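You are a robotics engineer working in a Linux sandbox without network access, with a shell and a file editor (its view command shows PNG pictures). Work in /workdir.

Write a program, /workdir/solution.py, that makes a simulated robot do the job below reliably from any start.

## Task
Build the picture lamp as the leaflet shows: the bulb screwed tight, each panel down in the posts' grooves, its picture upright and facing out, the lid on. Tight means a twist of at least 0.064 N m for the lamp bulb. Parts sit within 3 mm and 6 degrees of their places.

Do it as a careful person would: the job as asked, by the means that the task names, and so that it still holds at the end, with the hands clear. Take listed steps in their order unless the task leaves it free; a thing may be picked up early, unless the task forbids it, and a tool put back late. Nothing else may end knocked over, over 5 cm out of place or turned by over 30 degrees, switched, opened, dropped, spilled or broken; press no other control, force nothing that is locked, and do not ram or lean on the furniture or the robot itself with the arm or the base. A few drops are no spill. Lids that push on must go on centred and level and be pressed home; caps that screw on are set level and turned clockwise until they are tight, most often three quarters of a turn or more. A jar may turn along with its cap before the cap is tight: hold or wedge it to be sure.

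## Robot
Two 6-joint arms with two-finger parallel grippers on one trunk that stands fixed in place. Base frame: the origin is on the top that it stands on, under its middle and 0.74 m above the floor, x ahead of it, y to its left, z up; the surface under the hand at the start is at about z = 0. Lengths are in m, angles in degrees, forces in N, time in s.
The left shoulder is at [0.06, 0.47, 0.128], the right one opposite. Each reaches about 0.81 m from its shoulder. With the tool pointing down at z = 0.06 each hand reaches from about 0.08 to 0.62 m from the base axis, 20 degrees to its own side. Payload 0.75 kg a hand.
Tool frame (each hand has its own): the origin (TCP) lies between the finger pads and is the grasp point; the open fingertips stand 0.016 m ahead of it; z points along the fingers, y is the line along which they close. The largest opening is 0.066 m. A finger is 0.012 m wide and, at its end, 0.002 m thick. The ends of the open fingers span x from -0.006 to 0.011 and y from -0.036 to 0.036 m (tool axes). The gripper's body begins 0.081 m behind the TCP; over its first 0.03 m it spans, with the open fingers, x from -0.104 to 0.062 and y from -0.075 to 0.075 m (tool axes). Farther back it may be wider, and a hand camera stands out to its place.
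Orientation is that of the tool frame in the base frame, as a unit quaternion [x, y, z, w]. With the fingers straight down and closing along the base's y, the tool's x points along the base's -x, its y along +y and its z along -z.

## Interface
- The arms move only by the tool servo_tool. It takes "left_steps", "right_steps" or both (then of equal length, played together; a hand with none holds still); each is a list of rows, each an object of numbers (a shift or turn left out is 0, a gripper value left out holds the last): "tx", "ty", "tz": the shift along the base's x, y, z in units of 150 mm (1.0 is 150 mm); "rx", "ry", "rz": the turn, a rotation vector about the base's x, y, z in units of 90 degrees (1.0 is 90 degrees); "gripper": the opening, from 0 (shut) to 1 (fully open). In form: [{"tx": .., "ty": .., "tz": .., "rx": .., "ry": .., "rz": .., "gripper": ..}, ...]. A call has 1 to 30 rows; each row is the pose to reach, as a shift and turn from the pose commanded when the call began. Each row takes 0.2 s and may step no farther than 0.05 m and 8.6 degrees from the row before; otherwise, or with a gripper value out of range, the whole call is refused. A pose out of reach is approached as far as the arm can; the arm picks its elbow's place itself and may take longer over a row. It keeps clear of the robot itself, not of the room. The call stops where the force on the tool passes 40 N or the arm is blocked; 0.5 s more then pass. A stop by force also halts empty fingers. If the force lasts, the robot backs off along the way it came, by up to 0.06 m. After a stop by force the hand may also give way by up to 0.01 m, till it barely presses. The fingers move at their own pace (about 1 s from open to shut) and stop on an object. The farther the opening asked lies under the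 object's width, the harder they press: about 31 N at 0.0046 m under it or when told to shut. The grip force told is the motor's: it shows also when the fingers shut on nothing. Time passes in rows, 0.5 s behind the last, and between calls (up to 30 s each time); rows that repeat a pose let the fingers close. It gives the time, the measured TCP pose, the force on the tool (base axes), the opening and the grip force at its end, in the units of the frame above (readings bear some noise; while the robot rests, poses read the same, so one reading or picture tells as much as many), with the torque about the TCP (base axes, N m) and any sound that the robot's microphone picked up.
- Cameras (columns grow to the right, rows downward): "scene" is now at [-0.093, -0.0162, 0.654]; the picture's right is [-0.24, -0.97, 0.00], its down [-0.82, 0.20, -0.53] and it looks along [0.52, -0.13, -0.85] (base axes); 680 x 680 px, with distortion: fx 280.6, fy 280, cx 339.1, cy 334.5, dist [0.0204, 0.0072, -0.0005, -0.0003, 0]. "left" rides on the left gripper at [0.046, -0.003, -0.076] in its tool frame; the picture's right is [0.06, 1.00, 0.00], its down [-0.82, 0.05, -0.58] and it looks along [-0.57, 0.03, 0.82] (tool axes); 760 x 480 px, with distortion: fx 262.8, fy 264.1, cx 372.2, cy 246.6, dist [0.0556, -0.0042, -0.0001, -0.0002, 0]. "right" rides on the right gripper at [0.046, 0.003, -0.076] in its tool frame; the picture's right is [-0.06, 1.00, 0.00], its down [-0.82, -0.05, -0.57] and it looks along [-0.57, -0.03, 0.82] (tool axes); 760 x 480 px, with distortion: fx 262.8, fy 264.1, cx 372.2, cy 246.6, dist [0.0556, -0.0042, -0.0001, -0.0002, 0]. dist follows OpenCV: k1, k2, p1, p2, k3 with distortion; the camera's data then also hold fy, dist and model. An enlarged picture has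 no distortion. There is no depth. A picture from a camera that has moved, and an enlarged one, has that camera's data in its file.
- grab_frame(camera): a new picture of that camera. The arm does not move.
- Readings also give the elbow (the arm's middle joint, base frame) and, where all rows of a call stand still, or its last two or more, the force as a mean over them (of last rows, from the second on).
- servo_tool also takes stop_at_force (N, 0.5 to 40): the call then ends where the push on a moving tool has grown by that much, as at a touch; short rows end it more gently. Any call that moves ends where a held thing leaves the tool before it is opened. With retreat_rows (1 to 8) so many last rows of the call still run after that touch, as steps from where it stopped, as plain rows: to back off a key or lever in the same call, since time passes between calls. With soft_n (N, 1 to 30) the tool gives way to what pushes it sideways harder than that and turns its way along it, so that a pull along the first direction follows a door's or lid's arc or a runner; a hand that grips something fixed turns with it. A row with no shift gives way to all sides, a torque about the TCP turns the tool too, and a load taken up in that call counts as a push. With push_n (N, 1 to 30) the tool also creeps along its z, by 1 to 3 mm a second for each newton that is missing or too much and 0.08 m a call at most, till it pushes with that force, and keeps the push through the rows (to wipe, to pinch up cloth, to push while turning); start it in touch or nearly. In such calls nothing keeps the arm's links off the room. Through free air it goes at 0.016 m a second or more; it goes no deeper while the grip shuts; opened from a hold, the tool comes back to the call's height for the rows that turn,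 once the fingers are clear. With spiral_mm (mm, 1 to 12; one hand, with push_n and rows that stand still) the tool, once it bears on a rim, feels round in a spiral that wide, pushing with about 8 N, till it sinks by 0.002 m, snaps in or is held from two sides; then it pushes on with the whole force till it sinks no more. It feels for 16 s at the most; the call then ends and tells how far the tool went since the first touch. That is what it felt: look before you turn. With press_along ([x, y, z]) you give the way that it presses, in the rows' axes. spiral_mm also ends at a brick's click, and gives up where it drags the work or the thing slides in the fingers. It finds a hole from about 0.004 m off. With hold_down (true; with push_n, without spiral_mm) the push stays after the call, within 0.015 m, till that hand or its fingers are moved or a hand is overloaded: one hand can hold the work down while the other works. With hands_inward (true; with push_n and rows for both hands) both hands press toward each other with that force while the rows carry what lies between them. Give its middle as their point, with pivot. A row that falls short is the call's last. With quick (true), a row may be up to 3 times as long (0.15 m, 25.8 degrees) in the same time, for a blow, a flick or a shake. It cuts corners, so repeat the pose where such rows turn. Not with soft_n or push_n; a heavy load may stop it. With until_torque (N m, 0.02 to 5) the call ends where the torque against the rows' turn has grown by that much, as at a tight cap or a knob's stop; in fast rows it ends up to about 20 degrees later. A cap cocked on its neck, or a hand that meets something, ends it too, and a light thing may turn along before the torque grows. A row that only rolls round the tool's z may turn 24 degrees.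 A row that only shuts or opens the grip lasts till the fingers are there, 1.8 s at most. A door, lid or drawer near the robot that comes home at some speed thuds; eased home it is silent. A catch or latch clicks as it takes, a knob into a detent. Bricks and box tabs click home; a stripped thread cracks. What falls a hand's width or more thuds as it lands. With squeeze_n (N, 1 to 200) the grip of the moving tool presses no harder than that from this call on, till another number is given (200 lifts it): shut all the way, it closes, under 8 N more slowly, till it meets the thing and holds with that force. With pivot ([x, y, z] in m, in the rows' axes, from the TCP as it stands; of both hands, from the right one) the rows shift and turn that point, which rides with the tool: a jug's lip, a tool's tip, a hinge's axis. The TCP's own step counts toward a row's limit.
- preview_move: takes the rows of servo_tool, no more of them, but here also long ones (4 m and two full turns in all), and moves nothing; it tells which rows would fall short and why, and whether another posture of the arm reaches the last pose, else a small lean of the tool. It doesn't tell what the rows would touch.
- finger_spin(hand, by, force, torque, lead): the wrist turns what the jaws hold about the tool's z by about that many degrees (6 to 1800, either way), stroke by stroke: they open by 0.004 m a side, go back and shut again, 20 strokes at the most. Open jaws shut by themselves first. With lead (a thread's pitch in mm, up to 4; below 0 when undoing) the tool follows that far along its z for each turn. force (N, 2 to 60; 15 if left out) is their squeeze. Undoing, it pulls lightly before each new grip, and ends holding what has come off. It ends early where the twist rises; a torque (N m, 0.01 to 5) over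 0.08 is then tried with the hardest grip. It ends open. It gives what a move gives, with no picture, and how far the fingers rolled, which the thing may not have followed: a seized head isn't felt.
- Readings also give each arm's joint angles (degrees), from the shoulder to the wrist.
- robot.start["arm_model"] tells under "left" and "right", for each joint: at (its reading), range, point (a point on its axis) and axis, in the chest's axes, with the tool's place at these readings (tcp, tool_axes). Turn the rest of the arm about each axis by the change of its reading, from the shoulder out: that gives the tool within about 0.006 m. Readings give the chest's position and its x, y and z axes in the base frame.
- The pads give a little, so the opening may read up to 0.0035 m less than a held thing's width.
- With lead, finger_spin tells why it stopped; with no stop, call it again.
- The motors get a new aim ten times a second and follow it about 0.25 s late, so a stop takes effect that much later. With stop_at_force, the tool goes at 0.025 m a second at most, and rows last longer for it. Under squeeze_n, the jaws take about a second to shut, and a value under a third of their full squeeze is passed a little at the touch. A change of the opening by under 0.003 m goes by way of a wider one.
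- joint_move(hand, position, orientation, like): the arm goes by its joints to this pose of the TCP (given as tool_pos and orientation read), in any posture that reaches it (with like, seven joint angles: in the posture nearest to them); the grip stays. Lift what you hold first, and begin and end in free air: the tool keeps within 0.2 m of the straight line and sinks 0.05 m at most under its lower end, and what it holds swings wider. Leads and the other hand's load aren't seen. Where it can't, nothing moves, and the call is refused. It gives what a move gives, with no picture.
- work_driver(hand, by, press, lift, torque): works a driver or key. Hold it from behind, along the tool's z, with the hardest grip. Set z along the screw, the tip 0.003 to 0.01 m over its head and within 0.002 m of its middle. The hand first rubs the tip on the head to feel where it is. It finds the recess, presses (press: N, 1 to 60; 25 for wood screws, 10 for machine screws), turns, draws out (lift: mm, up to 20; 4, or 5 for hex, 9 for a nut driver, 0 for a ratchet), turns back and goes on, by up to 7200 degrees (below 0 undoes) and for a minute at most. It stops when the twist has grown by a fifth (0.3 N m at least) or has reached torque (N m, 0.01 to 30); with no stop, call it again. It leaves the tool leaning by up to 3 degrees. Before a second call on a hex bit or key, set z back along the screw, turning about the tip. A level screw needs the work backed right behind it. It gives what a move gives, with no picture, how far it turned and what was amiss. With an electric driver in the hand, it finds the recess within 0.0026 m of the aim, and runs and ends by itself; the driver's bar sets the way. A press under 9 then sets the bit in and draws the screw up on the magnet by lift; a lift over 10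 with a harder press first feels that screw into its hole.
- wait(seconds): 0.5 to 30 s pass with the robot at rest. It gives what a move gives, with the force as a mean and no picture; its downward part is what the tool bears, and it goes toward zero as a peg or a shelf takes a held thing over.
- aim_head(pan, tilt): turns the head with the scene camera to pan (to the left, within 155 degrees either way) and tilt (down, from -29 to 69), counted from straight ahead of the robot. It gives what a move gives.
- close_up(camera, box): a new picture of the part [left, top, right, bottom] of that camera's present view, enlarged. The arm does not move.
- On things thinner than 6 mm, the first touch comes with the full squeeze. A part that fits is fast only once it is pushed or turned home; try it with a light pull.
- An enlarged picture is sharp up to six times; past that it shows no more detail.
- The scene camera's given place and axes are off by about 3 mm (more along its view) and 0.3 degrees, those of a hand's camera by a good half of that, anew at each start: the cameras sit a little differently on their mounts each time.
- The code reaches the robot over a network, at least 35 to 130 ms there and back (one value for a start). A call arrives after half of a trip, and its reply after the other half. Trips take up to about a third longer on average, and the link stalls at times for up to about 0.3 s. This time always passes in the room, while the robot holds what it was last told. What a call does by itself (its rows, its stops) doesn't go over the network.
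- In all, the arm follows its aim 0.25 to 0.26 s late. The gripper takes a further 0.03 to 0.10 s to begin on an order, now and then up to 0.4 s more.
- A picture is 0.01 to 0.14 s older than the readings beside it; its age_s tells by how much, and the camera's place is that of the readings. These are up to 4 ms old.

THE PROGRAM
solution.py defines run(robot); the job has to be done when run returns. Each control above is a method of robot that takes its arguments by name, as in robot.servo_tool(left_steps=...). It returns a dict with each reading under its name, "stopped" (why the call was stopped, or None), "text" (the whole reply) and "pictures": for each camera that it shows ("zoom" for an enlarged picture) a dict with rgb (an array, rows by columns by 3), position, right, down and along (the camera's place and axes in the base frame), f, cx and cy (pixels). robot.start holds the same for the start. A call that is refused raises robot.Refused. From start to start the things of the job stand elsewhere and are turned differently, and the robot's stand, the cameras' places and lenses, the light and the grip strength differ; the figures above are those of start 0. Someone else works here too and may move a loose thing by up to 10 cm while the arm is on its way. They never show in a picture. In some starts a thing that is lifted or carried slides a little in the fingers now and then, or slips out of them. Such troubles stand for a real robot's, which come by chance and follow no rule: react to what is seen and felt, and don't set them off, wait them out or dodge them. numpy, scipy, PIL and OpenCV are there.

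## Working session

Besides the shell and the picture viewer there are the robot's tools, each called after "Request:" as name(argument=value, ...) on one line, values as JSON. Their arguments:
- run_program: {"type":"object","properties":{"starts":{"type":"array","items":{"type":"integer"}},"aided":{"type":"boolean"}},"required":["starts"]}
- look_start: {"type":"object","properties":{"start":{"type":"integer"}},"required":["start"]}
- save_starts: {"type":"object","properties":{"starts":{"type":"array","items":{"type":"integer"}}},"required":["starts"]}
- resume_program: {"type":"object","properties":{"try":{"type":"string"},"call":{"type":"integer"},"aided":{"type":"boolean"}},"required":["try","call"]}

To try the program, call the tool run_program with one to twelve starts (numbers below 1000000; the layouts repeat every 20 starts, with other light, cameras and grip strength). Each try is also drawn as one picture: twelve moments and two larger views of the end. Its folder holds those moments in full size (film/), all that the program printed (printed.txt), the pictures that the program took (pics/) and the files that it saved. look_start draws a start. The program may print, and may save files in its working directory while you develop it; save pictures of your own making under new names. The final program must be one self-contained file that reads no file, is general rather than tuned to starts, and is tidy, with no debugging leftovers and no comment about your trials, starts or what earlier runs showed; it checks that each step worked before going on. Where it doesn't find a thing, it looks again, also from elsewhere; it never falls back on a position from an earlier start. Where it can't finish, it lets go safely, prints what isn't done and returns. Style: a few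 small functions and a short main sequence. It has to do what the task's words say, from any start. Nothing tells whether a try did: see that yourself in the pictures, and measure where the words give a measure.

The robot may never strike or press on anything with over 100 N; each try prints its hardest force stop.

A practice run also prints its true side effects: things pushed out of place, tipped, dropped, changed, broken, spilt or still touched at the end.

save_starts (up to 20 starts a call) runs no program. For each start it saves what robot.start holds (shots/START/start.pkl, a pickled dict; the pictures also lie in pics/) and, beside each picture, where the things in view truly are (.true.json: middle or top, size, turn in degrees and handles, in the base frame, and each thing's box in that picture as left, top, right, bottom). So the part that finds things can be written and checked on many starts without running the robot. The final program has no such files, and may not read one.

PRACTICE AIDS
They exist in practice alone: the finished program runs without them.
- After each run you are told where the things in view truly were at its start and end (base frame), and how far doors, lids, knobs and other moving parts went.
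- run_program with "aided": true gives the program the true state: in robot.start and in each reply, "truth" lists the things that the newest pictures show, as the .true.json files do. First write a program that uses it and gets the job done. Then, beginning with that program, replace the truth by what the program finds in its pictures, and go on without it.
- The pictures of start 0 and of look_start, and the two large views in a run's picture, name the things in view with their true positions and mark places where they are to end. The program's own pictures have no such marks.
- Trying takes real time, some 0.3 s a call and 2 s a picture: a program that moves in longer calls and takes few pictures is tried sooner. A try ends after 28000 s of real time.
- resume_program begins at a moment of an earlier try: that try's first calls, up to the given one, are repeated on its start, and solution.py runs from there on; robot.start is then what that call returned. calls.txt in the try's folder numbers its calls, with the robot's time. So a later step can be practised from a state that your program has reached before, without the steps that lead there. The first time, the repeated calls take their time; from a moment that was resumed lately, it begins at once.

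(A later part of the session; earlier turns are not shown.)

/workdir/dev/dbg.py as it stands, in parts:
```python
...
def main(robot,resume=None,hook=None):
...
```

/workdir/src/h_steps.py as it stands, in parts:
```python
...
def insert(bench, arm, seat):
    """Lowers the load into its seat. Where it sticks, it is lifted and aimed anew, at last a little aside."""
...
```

```bash
cd /workdir && cat src/h_steps.py; cat dev/dbg.py dev/fault.py; cat solution.py
```

```text
# ---------------------------------------------------------------- handling

def locate(bench, arm, body, doubt):
    """Sees where the body is, by its own colours, before it is picked up."""
    others = bench.beside(body) + ([Body("rack", RACK, body.pose)] if body.shape is PANEL else [])
    colours = [PARTS[body.name][1], *(body.shape.badge or ())[:1]]
    body.pose = arm.sight([body], others, doubt, colours).move @ body.pose


def approach(bench, arm, body, grip):
    """Brings the open hand high over the body and looks at it."""
    pose = body.pose @ grip
    if body.shape is PANEL:  # from straight above, only its edge would show
        pose = min((pose @ shift(y=side) for side in (-0.045, 0.045)), key=lambda aside: abs(aside[0, 3] - 0.25))
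    arm.travel(shift(z=0.05) @ pose, min(WIDEST, body.shape.width + 0.04))
    if body.shape is POST:
        body.pose = arm.grooves(body, bench.beside(body))
    locate(bench, arm, body, arm.pose_doubt()[1] + recast(SURVEYED, body.pose, arm.pose()))


def pick(bench, arm, body, grip):
    """Looks at the body from near by, grips it and lifts it clear."""
    kind = body.shape
    arm.move(shift(z=0.045) @ body.pose @ grip, gap=kind.opening)
    locate(bench, arm, body, recast(NEARBY, body.pose, arm.pose()))
    for _ in range(3):
        arm.move(body.pose @ grip, 7 * MM)
        if length(offset(body.pose @ grip, arm.pose())[:3] * [1, 1, 0.5]) < 1.5 * MM:
            break
    arm.grip(0)
    if not max(kind.width / 4, kind.width - 4 * MM) < arm.gap < kind.width + 2 * MM:
        raise Trouble(f"the fingers did not get the {body.name}")
    miss = six_of(inverse(arm.pose()) @ body.pose @ grip)
    arm.held, arm.source = body.at(motion(miss * [1, 0, 1, 0, 1, 0]) @ inverse(grip)), body.pose
    bench.loose = [other for other in bench.loose if other is not body]
    arm.follow(arm.line(shift(z=0.035) @ arm.pose(), 8 * MM), rest=False)


def take(bench, body, goals, grips=None):
    """Takes the body up with the hand and grip that suit one of the goals; gives that plan."""
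    bench.doubted.append(body)
    for _ in range(2):
        plan, expected = bench.plan(body, goals, grips), body.pose
        if plan is None:
            raise Trouble(f"no hand can bring the {body.name} to its place")
        bench.call(plan.arm)
        approach(bench, plan.arm, body, plan.grip)
        if length(offset(body.pose, expected)[3:]) < 15 * DEG:
            break
    pick(bench, plan.arm, body, plan.grip)
    bench.doubted.pop()
    return plan


def lower(arm, goal, height, step):
    """Lowers the load to this height over the goal; gives the height at which it stays."""
    arm.move(shift(z=height) @ goal @ inverse(arm.held.pose), step)
    return arm.load()[0].pose[2, 3] - goal[2, 3]


def release(arm):
    """Takes the strain off the arm, opens the fingers and draws them up."""
    arm.follow([arm.joints])
    arm.grip(arm.held.shape.opening)
    arm.held = None
    arm.follow(arm.line(shift(z=0.035) @ arm.pose(), 8 * MM), rest=False)


def set_down(arm, goal):
    """Stands the load at the goal and lets go; gives the pose in which it was left."""
    arm.travel(goal @ inverse(arm.held.pose))
    with contextlib.suppress(Missing):
        arm.check_load()
    lower(arm, goal, 0.025, 0.015)
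    lower(arm, goal, -6 * MM, 4 * MM)
    pose = arm.load()[0].pose
    release(arm)
    return pose


def line_up(bench, arm, mouth):
    """Carries the load over the mouth of its seat by sight. The lid hides the lamp, so it looks from beside it."""
    kind, pose = arm.held.shape, bench.place @ mouth @ inverse(arm.held.pose)
    if kind is LID:
        pose = min((arm.above(pose @ shift(-0.015, side)) for side in (-0.115, 0.115)),
                   key=lambda pose: awkwardness(arm, pose, arm.gap))
    arm.travel(pose)
    arm.check_load()
    bench.sight_lamp(arm)
    if kind is LID:
        arm.travel(bench.place @ mouth @ inverse(arm.held.pose))
    arm.hover(bench.place @ mouth, 0.013 if kind is PANEL else 0.008)
    arm.check_load()
    if kind is not LID:
        bench.sight_lamp(arm)


def has_swung(bench, arm):
    """Sees whether the load has swung about the fingertips, as a panel does that catches with one corner."""
    view, others = arm.look(arm.load(), 0.01), bench.lamp() + arm.fingers()
    poses = {angle: about(shift(z=0.012), [0, 0, 0, 0, angle * DEG, 0]) @ arm.held.pose for angle in range(-24, 25)}

    def score(angle):
        fit = view.refine([arm.held.at(arm.pose() @ poses[angle])], others, arm.pose(), spread(0.4, 0.3), np.zeros(6), 6)
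        return fit.found + fit.weakest - 0.25 * (abs(angle) > 4)

    swing = max(poses, key=score)
    arm.note("swung", swing / 1e3, score(swing) / 1e3)  #DEV
    if abs(swing) > 4:
        arm.held.pose = poses[swing]
    return abs(swing) > 4


def insert(bench, arm, seat):
    """Lowers the load into its seat. Where it sticks, it is lifted and aimed anew, at last a little aside."""
    name, kind = arm.held.name, arm.held.shape
    bench.pending = part(name, seat)
    for aside in [(0, 0)] * 3 + list(ring(1.2 * MM, 0, 4)[:, :2]):
        mouth = seat @ shift(*aside, kind.depth)
        line_up(bench, arm, mouth)
        arm.dip(bench.place @ mouth, 0.6 * MM if kind is PANEL else 0.9 * MM)
        height = lower(arm, bench.place @ seat, kind.depth - 0.013, 3 * MM)
        arm.note("entered", height)  #DEV
        if height > max(kind.depth / 2, kind.depth - 5 * MM) or kind is PANEL and has_swung(bench, arm):
            continue
        for enough in (3 * MM, 0.015):
            height = lower(arm, bench.place @ seat, -6 * MM, 5 * MM)
            arm.note("pressed", height)  #DEV
            if height < enough:
                return release(arm)
    raise Trouble(f"the {name} does not go in")


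def settle(bench, arm):
    """Looks whether the pending part sits in its seat. If so it counts as built; if it shows askew, as loose."""
    body = part(bench.pending.name, bench.place @ bench.pending.pose, 3 * MM)
    bench.call(arm)
    bench.inspect(arm, [body])
    body.pose = bench.place @ bench.pending.pose
    try:
        pose = arm.sight([body], bench.lamp(), recast(SEATED, body.pose, arm.pose())).move @ body.pose
    except Missing:
        return False
    height = pose[2, 3] - body.pose[2, 3]
    arm.note("seated", *six_of(inverse(body.pose) @ pose))  #DEV
    if height < -5 * MM:
        return False
    bench.loose = [other for other in bench.loose if length(other.middle() - body.middle()) > 0.025]
    if height > 4 * MM or tilt_of(pose) > (2.5 if body.shape is LID else 5) * DEG:
        bench.loose.append(body.at(pose))
        return False
    bench.built, bench.pending = [*bench.built, bench.pending], None
    return True


def fetch(bench, name, seats):
    """Has a hand hold the part; gives the arm and the handiest of these seats."""
    goals = [bench.place @ seat for seat in seats]
    for arm in bench.arms:
        if arm.held:
            costs = [awkwardness(arm, goal @ inverse(arm.held.pose), arm.gap) for goal in goals]
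            if min(costs) < 6:
                return arm, seats[np.argmin(costs)]
            set_down(arm, arm.source)
    if not bench.at_hand(name):
        bench.survey([name])
    if not bench.plan(bench.at_hand(name), goals):
        set_out(bench, 0.03)
    plan = take(bench, bench.at_hand(name), [bench.place @ seat for seat in seats])
    return plan.arm, seats[plan.goal]


def build_in(bench, name, seats):
    """Puts the part into one of these seats, unless an earlier attempt has left it there, and sees that it sits."""
    if bench.pending and not any(arm.held for arm in bench.arms) and settle(bench, bench.arm):
        return
    arm, seat = fetch(bench, name, seats)
    insert(bench, arm, seat)
    if not settle(bench, arm):
        raise Trouble(f"the {name} does not sit right")


# ---------------------------------------------------------------- the steps

STROKE_ROWS, STROKE_STEP = 26, 6 * DEG
PITCH, LOOSE_TURNS = 2.9 * MM, 800 * DEG
WRIST_STIFFNESS, TIGHT_TWIST = 10.4, 0.12  # N m per radian; N m beyond the twist of the free run
ATTEMPTS = 4


def set_out(bench, slack=0.01):
    """Stands the base where both arms can work on it, unless it is within slack of that place."""
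    spot = bench.work_spot()
    goals = [spot @ pose for pose in around(np.eye(4))]
    if min(length(offset(goal, bench.place) * [1, 1, 0, 0, 0, 0.06]) for goal in goals) < slack:
        return
    height = max([BASE.grip] + [seat[2, 3] + BULB.grip for seat in bench.seats(BULB)])
    plan = take(bench, bench.lamp()[0], goals, grips_on(height, BASE.grips))
    pose = set_down(plan.arm, goals[plan.goal])
    bench.place = shift(*pose[:2, 3]) @ turn(z=yaw_of(pose))
    bench.inspect(plan.arm)


def stroke(bench, arm, path):
    """Turns the gripped bulb along the path, pressing the base onto the table; tells whether the twist has risen."""
    sag, friction = arm.lag(arm.joints)
    press = np.eye(6)[SHOULDER] * (friction + 0.8 * DEG) + np.eye(6)[ELBOW] * 0.6 * DEG
    aims = list(np.array(path) - path[0] + arm.joints - sag + press)[1:]
    rows = len(aims) // 2 if bench.screwed < LOOSE_TURNS else 2
    for first in range(0, len(aims), rows):
        arm.send(aims[first:first + rows])
        bench.screwed += rows * STROKE_STEP
        bench.twists.append((arm.aim - arm.joints)[ROLL] * WRIST_STIFFNESS)
        arm.note("twist", bench.twists[-1], arm.reply[arm.side + "_torque"][2], arm.reply[arm.side + "_force"][2] / 1e3)  #DEV
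        if min(bench.twists[-2:]) > np.median(bench.twists[:16]) + TIGHT_TWIST:
            return True
    return False


def screw_tight(bench):
    """Turns the bulb clockwise, stroke by stroke, till it is tight; then sees that it has gone all the way down."""
    arm, bulb = bench.arm, bench.built[1]

    def poses(first):
        axis = shift(*(bench.place @ bulb.pose)[:3, 3])
        return [axis @ grip for grip in grips_on(BULB.grip, first - STROKE_STEP * np.arange(STROKE_ROWS + 1), [0])]

    start = min(np.radians(range(-180, 180, 15)),
                key=lambda yaw: sum(awkwardness(arm, pose, BULB.opening) for pose in poses(yaw)) - np.sin(yaw))
    arm.travel(poses(start)[0], BULB.opening)
    for _ in range(12):
        bench.sight_lamp(arm)
        arm.move(poses(start)[0])
        arm.grip(0)
        if arm.gap < BULB.width - 4 * MM:
            raise Trouble("the fingers did not get the bulb")
        path = [arm.joints_for(pose) for pose in poses(start)]
        tight = stroke(bench, arm, path)
        arm.follow([arm.joints])
        arm.grip(BULB.opening)
        bulb.pose = shift(z=max(TIGHT_BULB[2, 3], SEATS[BULB][2, 3] - PITCH * bench.screwed / (2 * np.pi)))
        if tight:
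            return check_bulb(bench, arm)
        arm.follow([joints for joints in path[::-1] if joints[ROLL] < arm.joints[ROLL]] or path[:1])
    raise Trouble("the bulb does not come tight")


def check_bulb(bench, arm):
    """A bulb that is cocked in its thread would be tight too, but it would stand high."""
    bench.inspect(arm)
    base, bulb = bench.lamp()[0], part("bulb", bench.place @ TIGHT_BULB)
    pose = arm.sight([bulb], [base], recast(SEATED, bulb.pose, arm.pose())).move @ bulb.pose
    arm.note("seated", *six_of(inverse(bulb.pose) @ pose))  #DEV
    if pose[2, 3] > bulb.pose[2, 3] + 4 * MM:
        raise Trouble("the bulb is stuck above its seat")
    bench.built[1].pose = TIGHT_BULB


def stand_post(bench):
    """Stands a post in the leftmost free hole, its grooves toward its neighbours."""
    free = [seat for seat in around(SEATS[POST]) if not any(np.allclose(seat, other) for other in bench.seats(POST))]
    post = bench.at_hand("post")
    upright = post and tilt_of(post.pose) < 45 * DEG and not bench.pending
    build_in(bench, "post", [max(free, key=lambda seat: (bench.place @ seat)[1, 3])] if upright else free)


def slide_panel(bench, index):
    """Slides a panel in. The first one takes the side that suits all four best; the others follow it."""
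    def cost(first):
        plans = [bench.plan(bench.at_hand(name), [bench.place @ seat])
                 for name, seat in zip(PANELS, around(first)) if bench.at_hand(name)]
        return sum(plan.cost if plan else 1000 for plan in plans)

    if index:
        seats = [around(bench.seats(PANEL)[0])[index]]
    elif bench.arm.held:
        seats = around(SEATS[PANEL])
    else:
        seats = [min(around(SEATS[PANEL]), key=cost)]
    build_in(bench, PANELS[index], seats)


def look_over(bench):
    """Brings the hands up and to rest, and looks over the table."""
    for arm in bench.arms:
        if arm.held and arm.gap < arm.held.shape.width / 4:
            arm.held = None
        if arm.aim is None:
            arm.restate(arm.joints_for(arm.above(arm.pose(), OVER_CARDS + 0.02)))
        else:
            arm.grip(None if arm.held else min(WIDEST, arm.gap + 0.012))
            arm.travel(arm.pose())
            arm.restate(arm.joints)
        if arm.held and arm.held.shape is BASE:
            set_down(arm, arm.source)
    bench.survey(["bulb", "post", *PANELS, "lid"] if bench.place is None else [])


def persist(bench, step):
    """Tries the step, after each failure from a new look at the table; tells whether it was done."""
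    for attempt in range(ATTEMPTS):
        try:
            if attempt and step is not look_over:
                look_over(bench)
            step(bench)
            return True
        except (Trouble, bench.robot.Refused) as trouble:
            print("Trouble:", trouble)
    return False


def clear_hands(bench):
    """Puts back what is still held and takes the hands away."""
    for arm in bench.arms:
        if arm.held:
            set_down(arm, arm.source)
        elif arm.gap < WIDEST - 0.012:
            arm.grip(arm.gap + 0.012)
        arm.rest()


STEPS = [("finding the parts", look_over),
         ("setting out the base", set_out),
         ("setting the bulb in", lambda bench: build_in(bench, "bulb", around(SEATS[BULB], 12))),
         ("screwing the bulb tight", screw_tight),
         *((f"post {number}", stand_post) for number in (1, 2, 3, 4)),
         *((f"the {name}", functools.partial(slide_panel, index=index)) for index, name in enumerate(PANELS)),
         ("the lid", lambda bench: build_in(bench, "lid", around(SEATS[LID])))]


def run(robot):
    bench = Bench(robot)
    left = list(STEPS)
    while left and persist(bench, left[0][1]):
        left.pop(0)
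    persist(bench, clear_hands)
    print("Not done: " + ", ".join(label for label, _ in left) if left else "The lamp is built.")
# development harness: logs to dev.txt, saves overlays and checkpoints
import sys,time,traceback; sys.path.insert(0,'/workdir/dev')
import ld
from ld import *
from x import Log,truth
F=open('dev.txt','w'); N=[0]; R=[None,0]; LAG=[]
def say(*a): print(R[0].n+R[1],*a,file=F,flush=True)
def debug(a,v,bodies,others,f):
    ot=[*others,*a.fingers()]; N[0]+=1
    cv2.imwrite('f%03d.jpg'%N[0],draw(v,[b.at(f.move@b.pose) for b in bodies],ot))
    pickle.dump(dict(rgb=cv2.imencode('.png',v.rgb)[1],pose=v.pose,focal=v.focal,centre=v.centre,tool=a.pose(),gap=a.gap,move=f.move,bodies=[(b.name,b.pose) for b in bodies],others=[(b.name,b.pose,b.margin) for b in ot]),open('f%03d.pkl'%N[0],'wb'))
    say('  f%03d'%N[0],a.side[0],sys._getframe(2).f_code.co_name,bodies[0].name,len(bodies),'found %.2f %.2f'%(f.found,f.weakest),f.points,offset(f.move@bodies[0].pose,bodies[0].pose)*U,'gap %.1f'%(a.gap*1e3))
def note(a,tag,*v): say('  ',tag,np.array(v)*(U if len(v)==6 else 1e3))
def sdebug(b,s):
    N[0]+=1; cv2.imwrite('f%03d.jpg'%N[0],draw(s.view,[*b.loose,*(b.lamp() if b.place is not None else [])] or [TRUNK]))
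    v=s.view; pickle.dump(dict(rgb=cv2.imencode('.png',v.rgb)[1],pose=v.pose,focal=v.focal,centre=v.centre,built=[(x.name,x.pose) for x in b.built],place=b.place),open('f%03d.pkl'%N[0],'wb'))
    say('  f%03d survey'%N[0],b.place is not None and b.place[:2,3]*1e3,[x.name[:3]+' %.2f'%getattr(x,'score',-1)+'L'*int(tilt_of(x.pose)>1) for x in b.loose])
Arm.debug=debug; Arm.note=note; Bench.debug=sdebug
_dip=Arm.dip
def dip(a,goal,slack):
    n=R[0].n; _dip(a,goal,slack); say('   dip',R[0].n-n,six_of(inverse(goal)@a.load()[0].pose)*U)
Arm.dip=dip
_follow=Arm.follow
def follow(a,path,gap=None,rest=True):
    q=a.joints; _follow(a,path,gap,rest)
    if rest: LAG.append((a.side,a.held and a.held.name,q,path[-2] if len(path)>1 else q,path[-1],a.joints))
Arm.follow=follow
_plan=Bench.plan
def plan(b,body,*a):
    p=_plan(b,body,*a)
    if p and sys._getframe(1).f_code.co_name=='take': say('  pick',body.name,p.arm.side,'cost %.1f'%p.cost,'lean %.0f'%(180-tilt_of(p.grip)/DEG),body.pose[:3,3]*1e3)
    return p
Bench.plan=plan
KINDS={k:getattr(ld,k) for k in('BASE','BULB','POST','PANEL','LID')}
class P(pickle.Pickler):
    def persistent_id(s,o): return 'robot' if o is R[0] else next((k for k,v in KINDS.items() if v is o),None)
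class Q(pickle.Unpickler):
    def persistent_load(s,k): return R[0] if k=='robot' else KINDS[k]
def _print(*a): say('!!',*a); print(R[0].n+R[1],*a)
ld.print=_print
def judge(r):
    r.aim_head(pan=0,tilt=55); o=r.grab_frame(camera='scene'); T=o.get('truth')
    if not T: return
    T=T['things'] if isinstance(T,dict) else T
    c=View(o['pictures']['scene']).project([.6,.03,.13]); cv2.imwrite('leaflet.jpg',r.close_up(camera='scene',box=[int(x) for x in np.r_[c-[140,65],c+[140,65]]])['pictures']['zoom']['rgb'][:,:,::-1])
    b=next(t for t in T if t['name']=='lamp base'); B=inverse(shift(*b['centre'][:2])@turn(z=b['yaw']*DEG)); bad=[]; n=0; sides={}
    for t in T:
        k=t['name'].split()[-1]; p=carry(B,t['centre'])*1e3; y=t['yaw']-b['yaw']; a=np.degrees(np.arctan2(p[1],p[0]))
        if k=='post': e=length([abs(p[0])-40,abs(p[1])-40,p[2]-62]); ey=wrap(y-a+45,360)
        elif k=='panel': e=length([abs(p[:2]).max()-41.5,abs(p[:2]).min(),p[2]-67]); ey=wrap(y-a-90,360); sides[PANELS.index(t['name'].split()[0]+' panel')]=round(a/90)
        elif k=='lid': e=length(p-[0,0,123]); ey=wrap(y,90)
        elif k=='bulb': e=length(p-[0,0,60]); ey=0; by=wrap(y,90)
        else: continue
        n+=1
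        if e>2.5 or abs(ey)>5 or t['tilt']>3: bad.append((t['name'],round(float(e),1),round(ey),t['tilt']))
    _print('JUDGE',n,'seen; bad',bad,'order',len({(s-i)%4 for i,s in sides.items()})==1)
def main(robot,resume=None,hook=None):
    r=R[0]=Log(robot); first=0; t0=time.time()
    if resume: bench,first,R[1]=Q(open('/workdir/runs/'+resume+'.pkl','rb')).load()
    else: bench=Bench(r)
    try:
        for i in range(first,len(STEPS)):
            P(open('s%d.pkl'%i,'wb')).dump((bench,i,r.n+R[1])); say('STEP',i,STEPS[i][0],'real %.0f'%(time.time()-t0))
            if hook and hook(bench,i): break
            if not persist(bench,STEPS[i][1]): _print('NOT DONE',STEPS[i][0]); break
        else: _print('built')
        persist(bench,clear_hands)
        judge(r)
    finally: pickle.dump(LAG,open('lag.pkl','wb'))
# practice only: one fault per layout, to exercise the recovery code
from dbg import *
import dbg
def layout(robot):
    T=robot.start['truth']; T=T['things'] if isinstance(T,dict) else T
    def key(T): return np.r_[[t for t in T if t['name']=='lamp base'][0]['centre'],[t for t in T if t['name']=='lamp lid'][0]['centre']]
    def dist(n):
        try: return length(key(T)-key([t for f in glob.glob('/workdir/shots/%d/pics/*.true.json'%n) for t in json.load(open(f))['things']]))
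        except IndexError: return 9
    return min(range(20),key=dist)
def once(owner,name,new):
    old=getattr(owner,name)
    def f(*a,**k): setattr(owner,name,old); say('FAULT',name); return new(old,*a,**k)
    setattr(owner,name,f)
def drop(height,toward=0):
    def new(old,bench,arm,*a):
        old(bench,arm,*a); p=shift(z=height)@arm.pose()
        if toward: arm.move(arm.above(p)); p=shift(*(bench.place-p)[:2,3]*toward)@arm.above(p)
        arm.move(p); arm.grip(arm.gap+.01); arm.grip(0)
    return lambda b:once(ld,'pick',new)
def turned(b): once(Arm,'grooves',lambda old,*a:old(*a)@turn(z=QUARTER))
def aside(x,y): return lambda b:once(Arm,'dip',lambda old,a,g,s:old(a,g@shift(x*MM,y*MM),s))
def lost(b):
    def new(old,bench,*a): old(bench,*a); bench.place=shift(.05,-.04)@bench.place@turn(z=70*DEG)
    once(ld,'pick',new)
def go(robot,table):
    step,fault,more=table[layout(robot)]
    def hook(b,i):
        if i==step: fault(b)
        return i>step+more
    main(robot,hook=hook)
import sys; sys.path.insert(0,'/workdir/dev')
from fault import *
def run(robot): go(robot,{1:(4,turned,0),2:(8,aside(0,4),0),4:(2,drop(.03),1),8:(4,drop(.03),0),9:(5,drop(.03,.5),0),11:(8,drop(.02),0),13:(12,drop(.03,.4),0),14:(12,aside(6,3),0),17:(9,lost,0),10:(2,drop(.03,.5),1),12:(4,aside(3,3),0),15:(2,aside(5,0),1)})
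```

```bash
cd /workdir && cat src/a_geom.py src/b_shape.py src/c_kit.py; cat dev/ld.py; cat mock.py; cat clr.py; cat rep.py; ls runs | tail -30
```

```text
"""Builds the picture lamp: the bulb, four posts, four picture panels and the lid.

Every part is found by fitting its outline to the pictures. The same fits tell where the hands truly
are and how a part sits in the fingers, so each part is lined up by sight and checked afterwards.
Poses are 4 x 4 matrices in the robot's base frame; lengths are in m and angles in radians.
"""
import collections
import contextlib
import copy
import functools
import itertools

import cv2
import numpy as np
from scipy.spatial import ConvexHull
from scipy.spatial.transform import Rotation

MM, DEG = 0.001, np.pi / 180
QUARTER = np.pi / 2


class Trouble(Exception):
    """A step did not work."""


class Missing(Trouble):
    """A thing does not show where it was expected."""


# ---------------------------------------------------------------- poses

def shift(x=0.0, y=0.0, z=0.0):
    pose = np.eye(4)
    pose[:3, 3] = x, y, z
    return pose


def turn(x=0.0, y=0.0, z=0.0):
    pose = np.eye(4)
    pose[:3, :3] = cv2.Rodrigues(np.array([x, y, z], float))[0]
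    return pose


def inverse(pose):
    return np.linalg.inv(pose)


def motion(six):
    """The pose made of a shift and a rotation vector."""
    return shift(*six[:3]) @ turn(*six[3:])


def about(frame, six):
    """The motion six, given in the frame's axes and about its origin, as one in the base frame."""
    return frame @ motion(six) @ inverse(frame)


def six_of(pose):
    return np.r_[pose[:3, 3], Rotation.from_matrix(pose[:3, :3]).as_rotvec()]


def offset(goal, pose):
    """The shift and rotation vector, in base axes, that lead from pose to goal."""
    return np.r_[goal[:3, 3] - pose[:3, 3], six_of(goal @ inverse(pose))[3:]]


def carry(pose, points):
    return np.asarray(points) @ pose[:3, :3].T + pose[:3, 3]


def length(vectors):
    return np.linalg.norm(vectors, axis=-1)


def yaw_of(pose):
    return np.arctan2(pose[1, 0], pose[0, 0])


def tilt_of(pose):
    return np.arccos(np.clip(pose[2, 2], -1, 1))


def wrap(angle, period=2 * np.pi):
    return (angle + period / 2) % period - period / 2


def around(pose, count=4):
    return [turn(z=2 * np.pi * index / count) @ pose for index in range(count)]


def spread(mm, degrees):
    """The covariance of a pose that is uncertain by so much along and about each axis."""
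    return np.diag(np.r_[np.ones(3) * mm * MM, np.ones(3) * degrees * DEG] ** 2 + 1e-14)


def recast(doubt, frame, other):
    """A covariance that is given in the frame's axes, in those of the other frame."""
    slopes = np.array([six_of(about(inverse(other) @ frame, 1e-6 * axis)) for axis in np.eye(6)]).T / 1e-6
    return slopes @ doubt @ slopes.T


# ---------------------------------------------------------------- shapes (given in mm)

def block(xs, ys, zs):
    return np.array(list(itertools.product(xs, ys, zs)), float)


def ring(radius, z, sides=32):
    angles = np.arange(sides) * 2 * np.pi / sides
    return np.c_[radius * np.cos(angles), radius * np.sin(angles), np.full(sides, z)]


def square(half, z, x=0.0, y=0.0):
    return np.array([[x + a * half, y + b * half, z] for a, b in ((1, 1), (-1, 1), (-1, -1), (1, -1))])


def lathe(*profile):
    return np.vstack([ring(radius, z) for radius, z in profile])


class Shape:
    """Convex pieces, each given by its corners, and closed lines (points, normal) drawn on them."""

    def __init__(self, pieces, lines=()):
        self.pieces = [np.array(piece) * MM for piece in pieces]
        self.corners = np.vstack(self.pieces)
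        self.planes, edges = [], []
        for piece in self.pieces:
            hull = ConvexHull(piece)
            self.planes.append(np.unique(hull.equations.round(7), axis=0))
            normals = hull.equations[:, :3]
            for face, corner in np.ndindex(hull.neighbors.shape):
                other = hull.neighbors[face, corner]
                if other > face and normals[face] @ normals[other] < 0.99999:
                    edges.append([*piece[np.delete(hull.simplices[face], corner)], normals[face], normals[other]])
        self.sharp = [edge[2] @ edge[3] < 0.5 for edge in edges]
        for points, normal in lines:
            edges += [[a * MM, b * MM, normal, normal] for a, b in zip(points, np.roll(points, 1, axis=0))]
        self.sharp = np.r_[self.sharp, np.ones(len(edges) - len(self.sharp))] > 0
        self.edges = np.array(edges, float)

    def outline(self, eye, step):
        """Points on the edges that show from the eye, an angle of step apart, and the edges' directions."""
        start, end, first, second = self.edges.transpose(1, 0, 2)
        faces = [((eye - start) * normal).sum(1) > 0 for normal in (first, second)]
        shown = (faces[0] ^ faces[1]) | (faces[0] & self.sharp)
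        start, way = start[shown], (end - start)[shown]
        sizes = length(np.cross(way, start - eye)) / length(start - eye) / length(start + way - eye)
        marks = np.interp(np.arange(step / 2, sizes.sum() - 1e-9, step), np.cumsum([0, *sizes]), range(len(way) + 1))
        edge = marks.astype(int)
        points = start[edge] + way[edge] * (marks - edge)[:, None]
        seam = (self.distances(points) < 0.02 * MM).sum(0) > 1
        return points[~seam], (way / length(way)[:, None])[edge[~seam]]

    def distances(self, points):
        """For each piece, how far at least the points lie outside it."""
        return np.array([(points @ planes[:, :3].T + planes[:, 3]).max(1) for planes in self.planes])

    def hides(self, eye, points, margin):
        """Which points lie in or behind the shape, grown by the margin."""
        hidden = np.zeros(len(points), bool)
        for planes in self.planes:
            slope = (points - eye) @ planes[:, :3].T + 1e-12
            cut = (margin - planes[:, 3] - planes[:, :3] @ eye) / slope
            hidden |= np.where(slope < 0, cut, 0).max(1, initial=0) < np.where(slope > 0, cut, 1).min(1, initial=1)
        return hidden


class Body:
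    """A shape at a pose. Where it hides other things, it is taken to be larger by its margin."""

    def __init__(self, name, shape, pose, margin=0.7 * MM):
        self.name, self.shape, self.pose, self.margin = name, shape, pose, margin

    def at(self, pose):
        return Body(self.name, self.shape, pose, self.margin)

    def corners(self):
        return carry(self.pose, self.shape.corners)

    def middle(self):
        return carry(self.pose, (self.shape.corners.min(0) + self.shape.corners.max(0)) / 2)

    def count_in(self, bodies):
        """How many of the bodies are this one, at about this pose."""
        return sum(length(body.corners() - self.corners()).max() < 0.02 for body in bodies if body.name == self.name)


# ---------------------------------------------------------------- the kit (given in mm and degrees)

class Kind(Shape):
    """A kind of part, with its origin under its middle.

    foot: how high it stands at first; looks: the turns at which it looks different; rolls: those about its own
    axis when it has fallen over; skin, air: points that show its colour and points that do not; badge: a second
    colour and points that show it; grip, width, grips: the height at which it is held, its width there and the
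    turns of the hand; play: how far it may turn in the fingers, about the tool's axes; depth: how far it sinks
    into its seat.
    """

    def __init__(self, pieces, *, skin, air, grip, width, play, depth, looks, grips=range(0, 360, 30), rolls=(),
                 foot=0, badge=None, lines=()):
        super().__init__(pieces, lines)
        self.skin, self.air, self.badge, self.play = skin, air, badge, play
        self.grip, self.width, self.depth, self.grips = grip * MM, width * MM, depth * MM, np.radians(grips)
        self.opening = self.width + 0.018
        self.standing = [shift(z=foot * MM) @ turn(z=yaw * DEG) for yaw in looks]
        flat = shift(z=self.width / 2) @ turn(y=QUARTER) @ shift(z=-skin[:, 2].mean() * MM)
        self.lying = [turn(z=yaw * DEG) @ flat @ turn(z=roll * DEG) for yaw in range(0, 360, 4) for roll in rolls]


def chamfered(xs, ys, top_xs, top_ys):
    return np.vstack([block(xs, ys, (12, 94.2)), block(top_xs, top_ys, (96,))])


def part(name, pose, margin=0.7 * MM):
    return Body(name, PARTS[name][0], pose, margin)


UP, NOTHING = (0, 0, 1), np.zeros((0, 3))
BASE = Kind([block((-54, 54), (-54, 54), (0, 25.5)), lathe((13, 25.6), (13, 44))],
            lines=[(square(6.33, 25.5, x, y), UP) for x, y, _ in square(40, 0)] + [(ring(8.83, 44), UP)],
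            skin=lathe((28, 25), (46, 25)), air=ring(88, 10), badge=("white", ring(11, 44)),
            grip=45, width=26, play=(0.7, 2, 2), depth=0, looks=range(0, 90, 3))
BULB = Kind([lathe((3.5, 0), (6.6, 3.3), (6.6, 17.8)),
             lathe((10.4, 18), (12.5, 19.9), (12.5, 52.8), (11.15, 58.5), (7.65, 63), (1.8, 65))],
            skin=lathe((7, 30), (7, 52)), air=ring(27, 40),
            grip=47, width=24.5, play=(0.3, 1, 0), depth=8, looks=[0], rolls=[0])
POST = Kind([block((-6, 6), (-6, 6), (0, 11.9)),
             chamfered((-3, 8), (-3, 8), (-3, 6.9), (-3, 6.9)),
             chamfered((-8, -0.4), (-8, -0.4), (-8, -1.5), (-8, -1.5)),
             chamfered((-8, -3), (3.4, 8), (-8, -3), (4.5, 6.9)),
             chamfered((3.4, 8), (-8, -3), (4.5, 6.9), (-8, -3))],
            skin=block((-4, 4), (-4, 4), range(18, 97, 6)), air=lathe((19, 12), (19, 96)), foot=5,
            grip=86, width=16, play=(0.4, 1.5, 0.4), depth=12,
            looks=range(0, 360, 10), grips=range(0, 360, 90), rolls=range(0, 360, 90))
PANEL = Kind([block((-1.55, 1.55), np.linspace(-35.3, 35.3, 7), (0, 82))],  # its picture faces +x
             skin=block((0,), range(-30, 31, 10), (40, 58, 76)), air=block((0,), (-45, 45), range(40, 77, 9)), foot=3,
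             grip=74, width=3, play=(0.2, 1, 0.3), depth=84, looks=range(0, 180, 6), grips=(90, 270))
LID = Kind([block((-53, 53), (-53, 53), (0, 10.3)), lathe((10.8, 21.7), (10.8, 39.8), (8.6, 42))],
           skin=lathe((28, 16), (46, 12)), air=ring(85, 5), badge=("yellow", ring(6, 38)),
           grip=42, width=21.5, play=(0.7, 2, 2), depth=8, looks=range(0, 90, 3))

PANELS = ["white panel", "yellow panel", "blue panel", "green panel"]  # as in the leaflet, anticlockwise from above
PARTS = {"base": (BASE, "red"), "bulb": (BULB, "white"), "post": (POST, "red"), "lid": (LID, "red"),
         **{name: (PANEL, name.split()[0]) for name in PANELS}}
SEATS = {BULB: shift(z=0.036), POST: shift(0.04, 0.04, 0.0137), PANEL: shift(0.0415, 0, 0.0257), LID: shift(z=0.1017)}
TIGHT_BULB = shift(z=0.0273)

RACK = Shape([block((-9, 9), (-60, 60), (0, 22))])
TRUNK = Body("trunk", Shape([lathe((58, 0), (58, 30)), lathe(*((22, z) for z in range(30, 400, 30)))]), np.eye(4))
PALM = Shape([np.vstack([block((-30, 30), (-75, 75), (-81, -150)), block((-104, 62), (-25, 25), (-81, -150))]),
              block((25, 70), (-25, 25), (-60, -110))])
FINGER = Shape([np.vstack([block((-0.9, 8.3), (0, 0.6), (17,)), block((-13.5, 32.3), (0,), (-58,)),
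                           block((-10, 24.8), (25,), (-58,))])],
               [(np.array([[4.6, 0, -6.6], [1.2, 0, -24], [4.6, 0, -6.6], [9.3, 0, -24]]), (0, -1, 0))])


import sys,glob; sys.path.insert(0,'/workdir/dev'); sys.path.insert(0,'/workdir')
from rl import *
from mont import mont
for _f in sorted(glob.glob('/workdir/src/*.py')): exec(compile(open(_f).read(),_f,'exec'))
np.set_printoptions(precision=2,suppress=True,linewidth=200)
U=np.r_[[1e3]*3,[1/DEG]*3]
def draw(v,bodies,others=(),col=(0,255,0),im=None,k=1):
    if im is None: im=cv2.resize(v.rgb[:,:,::-1],None,fx=k,fy=k,interpolation=cv2.INTER_CUBIC)
    P,N=v.outline(bodies,others)
    for p in (v.project(P)+.5)*k-.5: cv2.circle(im,tuple(np.rint(p*16).astype(int)),10,col,-1,cv2.LINE_AA,4)
    return im
def pose_of(o,h):
    T=shift(*o[h+'_tool_pos']); T[:3,:3]=Rotation.from_quat(o[h+'_orientation']).as_matrix(); return T
def shots(d):
    """(call no, camera, picture, last reading) for each picture of a run"""
    L=readlog(d); F=[f for f in sorted(glob.glob(d+'/pics/*.png'),key=lambda f:int(f.split('/')[-1].split('_')[0])) if not f.split('/')[-1].startswith('000_')]; out=[]; last=L[0][3]
    for i,n,kw,o,dt in L[1:]:
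        if 'left_tool_pos' in o: last=o
        for c in o['pictures']: out.append((i,kw.get('camera',c),last))
    F=F[len(F)-len(out):]
    return [(i,c,f,o) for (i,c,o),f in zip(out,F)]
def tune(make,par,steps,data,rounds=2,doubt=spread(5,3)):
    """data: list of [view,[poses],others]; line scans on each parameter with refits of the pose"""
    def ev(p,keep=False):
        sh=make(**p); r=[]
        for D in data:
            v,ps,ot=D[:3]; f=v.refine([Body('x',sh,q) for q in ps],ot,ps[0],D[3] if len(D)>3 else doubt,np.zeros(6),2.0); r.append(f.found)
            if keep: D[1]=[f.move@q for q in ps]
        return np.mean(r)
    for rd in range(rounds):
        for k,st in steps.items():
            xs=par[k]+st*np.arange(-2,3)/(1+rd*.7); ys=np.array([ev({**par,k:x}) for x in xs]); i=ys.argmax()
            par[k]=float(xs[i]+((xs[1]-xs[0])*.5*(ys[i-1]-ys[i+1])/(ys[i-1]-2*ys[i]+ys[i+1]-1e-12) if 0<i<4 else 0))
            sc=ev(par,True)
        print({k:round(v,2) for k,v in par.items()},round(sc,3),flush=True)
    return par
def loadviews(d):
    out=[]
    for k in pickle.load(open(d+'/views.pkl','rb')):
        v=View(dict(position=k['pose'][:3,3],right=k['pose'][:3,0],down=k['pose'][:3,1],along=k['pose'][:3,2],f=k['focal'][0],fy=k['focal'][1],cx=k['centre'][0],cy=k['centre'][1],rgb=k['rgb'])); v.k=k; out.append(v)
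    return out
def loadfit(f):
    k=pickle.load(open(f,'rb')); P=k['pose']
    v=View(dict(position=P[:3,3],right=P[:3,0],down=P[:3,1],along=P[:3,2],f=k['focal'][0],fy=k['focal'][1],cx=k['centre'][0],cy=k['centre'][1],rgb=cv2.imdecode(k['rgb'],1))); v.k=k
    sh=lambda n:POST if 'post' in n else PARTS[n][0] if n in PARTS else dict(finger=FINGER,rack=RACK)[n]
    if 'bodies' in k: v.bodies=[Body(n,sh(n),p) for n,p in k['bodies']]; v.others=[Body(n,sh(n),p,m) for n,p,m in k['others']]
    return v
def fits(pat,runs):
    import re
    return [d+'/'+l.split()[1]+'.pkl' for d in sorted(glob.glob('/workdir/runs/'+runs)) if glob.glob(d+'/dev.txt') for l in open(d+'/dev.txt') if re.search(pat,l) and l.split()[1][0]=='f']
# offline dry run: ideal arms, every sight finds things where expected
import sys,time; sys.path.insert(0,'dev')
import ld
from ld import *
class Mock:
    class Refused(Exception): pass
    def __init__(s,n):
        s.start=pickle.load(open('shots/%d/start.pkl'%(n%20),'rb')); s.o={k:v for k,v in s.start.items()}; s.cmd={h:pose_of(s.o,h) for h in('left','right')}; s.width=0; s.n=0; s.rows=0; s.clear=(1,)
    def put(s,h):
        a=s.arms[h]; q=a.backward(s.cmd[h]); p=a.forward(q+a.lag(q)[0]-a.lag(q)[1]*a.way)
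        s.o[h+'_tool_pos']=p[:3,3]; s.o[h+'_orientation']=Rotation.from_matrix(p[:3,:3]).as_quat(); s.o['stopped']=None; s.n+=1; return s.o
    def joint_move(s,hand,position,orientation):
        s.cmd[hand]=pose_of({'_tool_pos':position,'_orientation':orientation},''); return s.put(hand)
    def servo_tool(s,**k):
        h='left' if 'left_steps' in k else 'right'; p=s.cmd[h]; last=p; a=s.arms[h]
        for r in k[h+'_steps']:
            x=np.array([r[x] for x in ROW_KEYS])*ROW_UNITS; q=turn(*x[3:])@p; q[:3,3]=p[:3,3]+x[:3]; d=offset(q,last); last=q; s.rows+=1
            assert length(d[:3])<.05 and length(d[3:])<8.6*DEG,d*U
            if 'gripper' in r: s.o[h+'_finger_gap']=r['gripper']*WIDEST or s.width
            s.clear=min(s.clear,(round(a.clearance(q,a.gap,a.obstacles),3),s.step))
        s.cmd[h]=q; return s.put(h)
def sight(a,bodies,others,doubt,colours=()):
    a.lens.pose=a.pose()@a.mount; n=len(a.lens.outline(bodies,[*others,*a.fingers()])[0])
    if n<25: print('   few points',n,bodies[0].name,sys._getframe(1).f_code.co_name,a.robot.step)
    return Fit(np.eye(4),np.zeros(6),np.eye(6)*1e5,100,1,1)
Arm.sight=sight; Arm.note=Arm.debug=Bench.debug=lambda *a:0
_pick=ld.pick
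ld.has_swung=lambda *a:False; Arm.grooves=lambda a,p,*x:p.pose
def pick(b,a,body,g): b.robot.width=body.shape.width; _pick(b,a,body,g)
ld.pick=pick
_stroke=ld.stroke
ld.stroke=lambda b,a,p:_stroke(b,a,p) or b.screwed>1100*DEG
for d in sorted(sum((glob.glob('runs/'+p+'*') for p in sys.argv[1:]),[])):
    n=int(d.split('start')[1]); r=Mock(n); t0=time.time(); b=Bench(r); r.arms={a.side:a for a in b.arms}; v=loadfit(d+'/f001.pkl')
    def views():
        for a in b.arms: a.rest()
        yield v
    b.views=views
    for r.step,s in STEPS+[('clear',clear_hands)]: s(b)
    print(n,'calls',r.n,'rows',r.rows,'clear',*r.clear,'%.0fs'%(time.time()-t0),flush=True)
import sys,re; sys.path.insert(0,'dev')
from ld import *
POLE=lathe(*((22,z) for z in range(30,500,10)))*MM
def card(t):
    a,b,h=t['size']; u=np.linspace(-a/2,a/2,40); P=[[x,b*(f-.5),h*f] for x in u for f in np.linspace(0,1,20)]
    return carry(shift(*t['centre'][:2])@turn(z=t['yaw']*DEG),P)
for d in sorted(glob.glob('runs/'+sys.argv[1]+'*')):
    L=readlog(d); last=L[0][3]; res=collections.defaultdict(list)
    st=[(int(l.split()[0]),l.split()[2]) for l in open(d+'/dev.txt') if 'STEP' in l]
    T={t['name']:t for f in glob.glob('shots/%d/pics/*.true.json'%(int(d.split('start')[1])%20)) for t in json.load(open(f))['things']}
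    C={'pole':POLE,**{n[:4]:card(T[n]) for n in('leaflet','wiring chart') if n in T}}
    for i,n,kw,o,_ in L:
        for h in('left','right'):
            for k,r in enumerate(kw.get(h+'_steps',[])):
                if k%2: continue
                p=pose_of(last,h); s=np.array([r[x] for x in ROW_KEYS])*ROW_UNITS; q=turn(*s[3:])@p; q[:3,3]=p[:3,3]+s[:3]
                B=[Body('p',PALM,q)]+Arm.fingers(None,q,last[h+'_finger_gap'])
                for c,P in C.items():
                    P=P[length(P-q[:3,3])<.25]
                    if len(P): res[c].append((round(1e3*min(b.shape.distances(carry(inverse(b.pose),P)).min() for b in B)),i,'%s%d/%d'%(h[0],k,len(kw[h+'_steps'])),'s'+[x for c0,x in st if c0<i][-1]))
        if 'left_tool_pos' in o: last=o
    print(d.split('start')[1],*[' '.join(map(str,(c,*min(r))))+' |' for c,r in res.items()])
def rep(f,a,b,cnt=1):
    f='/workdir/'+f; s=open(f).read(); assert s.count(a)==cnt,(s.count(a),a); open(f,'w').write(s.replace(a,b))
def between(f,a,z,b):
    f='/workdir/'+f; s=open(f).read(); i=s.index(a); j=s.index(z,i) if z else len(s); open(f,'w').write(s[:i]+b+s[j:])
022_start36
022_start37
022_start38
022_start39
022_start43
023_start21
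023_start38
024_start38
025_start25
025_start27
025_start32
025_start38
025_start40
025_start41
025_start46
025_start50
025_start59
025_start63
026_start21
026_start22
026_start24
026_start28
026_start29
026_start30
026_start31
026_start32
026_start33
026_start34
026_start35
026_start37
```

```bash
cd /workdir && export OMP_NUM_THREADS=1 && (timeout 500 python mock.py 025 > /tmp/m1.txt 2>&1 &) ; timeout 500 python clr.py 025; cat /tmp/m1.txt; df -h /workdir | tail -1
```

```text
25 pole 22 338 r2/7 s10 |
27 leaf 57 26 r6/10 s1 | wiri 32 228 r0/5 s7 | pole 12 324 l0/5 s10 |
32 leaf 67 160 r8/11 s2 | wiri 89 54 r14/17 s2 | pole 23 30 r10/12 s1 |
38 wiri 21 27 r0/2 s1 | leaf 50 273 l6/10 s8 | pole 10 178 r2/6 s4 |
40 leaf 82 55 r6/10 s2 | wiri 16 292 r0/1 s7 | pole 19 199 r0/4 s5 |
41 wiri 12 234 r0/2 s7 | leaf 79 28 r6/10 s1 | pole 25 310 l0/2 s9 |
46 wiri 19 60 r2/6 s2 | pole 13 292 l0/5 s8 | leaf 86 407 l6/10 s12 |
50 wiri 10 59 r2/6 s2 | pole 19 49 r10/13 s2 | leaf 95 279 l6/10 s8 |
59 wiri 29 236 r0/10 s7 | leaf 59 29 r6/10 s1 | pole 27 355 l0/5 s11 |
63 wiri 44 239 r12/16 s7 | pole 7 225 r2/11 s6 | leaf 84 53 r6/10 s2 |
/dev/vda        252G   12G   70G  15% /
```

```bash
cd /workdir; sleep 120; cat /tmp/m1.txt; pgrep -af mock.py
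```

```text
25 calls 293 rows 2184 clear 0.001 setting the bulb in 15s
27 calls 293 rows 2146 clear 0.022 the blue panel 14s
32 calls 293 rows 2220 clear 0.01 the white panel 18s
38 calls 293 rows 2174 clear 0.012 the lid 19s
40 calls 292 rows 2187 clear 0.016 the lid 18s
41 calls 289 rows 2140 clear 0.026 post 2 18s
46 calls 293 rows 2166 clear 0.016 the yellow panel 20s
50 calls 290 rows 2118 clear 0.016 setting the bulb in 17s
59 calls 289 rows 2137 clear 0.017 post 2 19s
63 calls 291 rows 2145 clear 0.021 post 3 18s
```

```bash
cd /workdir && cat > stub.py <<'E'
import sys; sys.path.insert(0,'/workdir/dev')
from dbg import *
def run(robot): main(robot)
E
cp stub.py solution.py
cat > build.py <<'E'
import glob,re,sys
parts=[''.join(l for l in open(f) if '#DEV' not in l).strip('\n') for f in sorted(glob.glob('/workdir/src/*.py'))]
s='\n\n\n'.join(parts)+'\n'
out=sys.argv[1] if len(sys.argv)>1 else '/workdir/final.py'
open(out,'w').write(s); compile(s,out,'exec')
L=s.splitlines(); print(len(L),'lines; long:',[(i+1,len(l)) for i,l in enumerate(L) if len(l)>120])
names=set(re.findall(r'def (\w+)',s))|set(re.findall(r'\b[A-Z][A-Z_]{2,}\b',s))
print('unused:',[n for n in names if len(re.findall(r'\b'+n+r'\b',s))<2])
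E
python build.py
```

```text
1390 lines; long: [(265, 121), (584, 125), (617, 121), (629, 128), (657, 121), (671, 128), (856, 126), (941, 123), (972, 129), (983, 123), (1027, 125), (1163, 121)]
unused: ['WAIST', 'BORDER_TRANSPARENT', 'INTER_CUBIC', 'TWIST', 'MORPH_OPEN', 'INTER_NEAREST', 'INTER_AREA', 'CHAIN_APPROX_SIMPLE', 'BORDER_REPLICATE', 'RETR_EXTERNAL']
```

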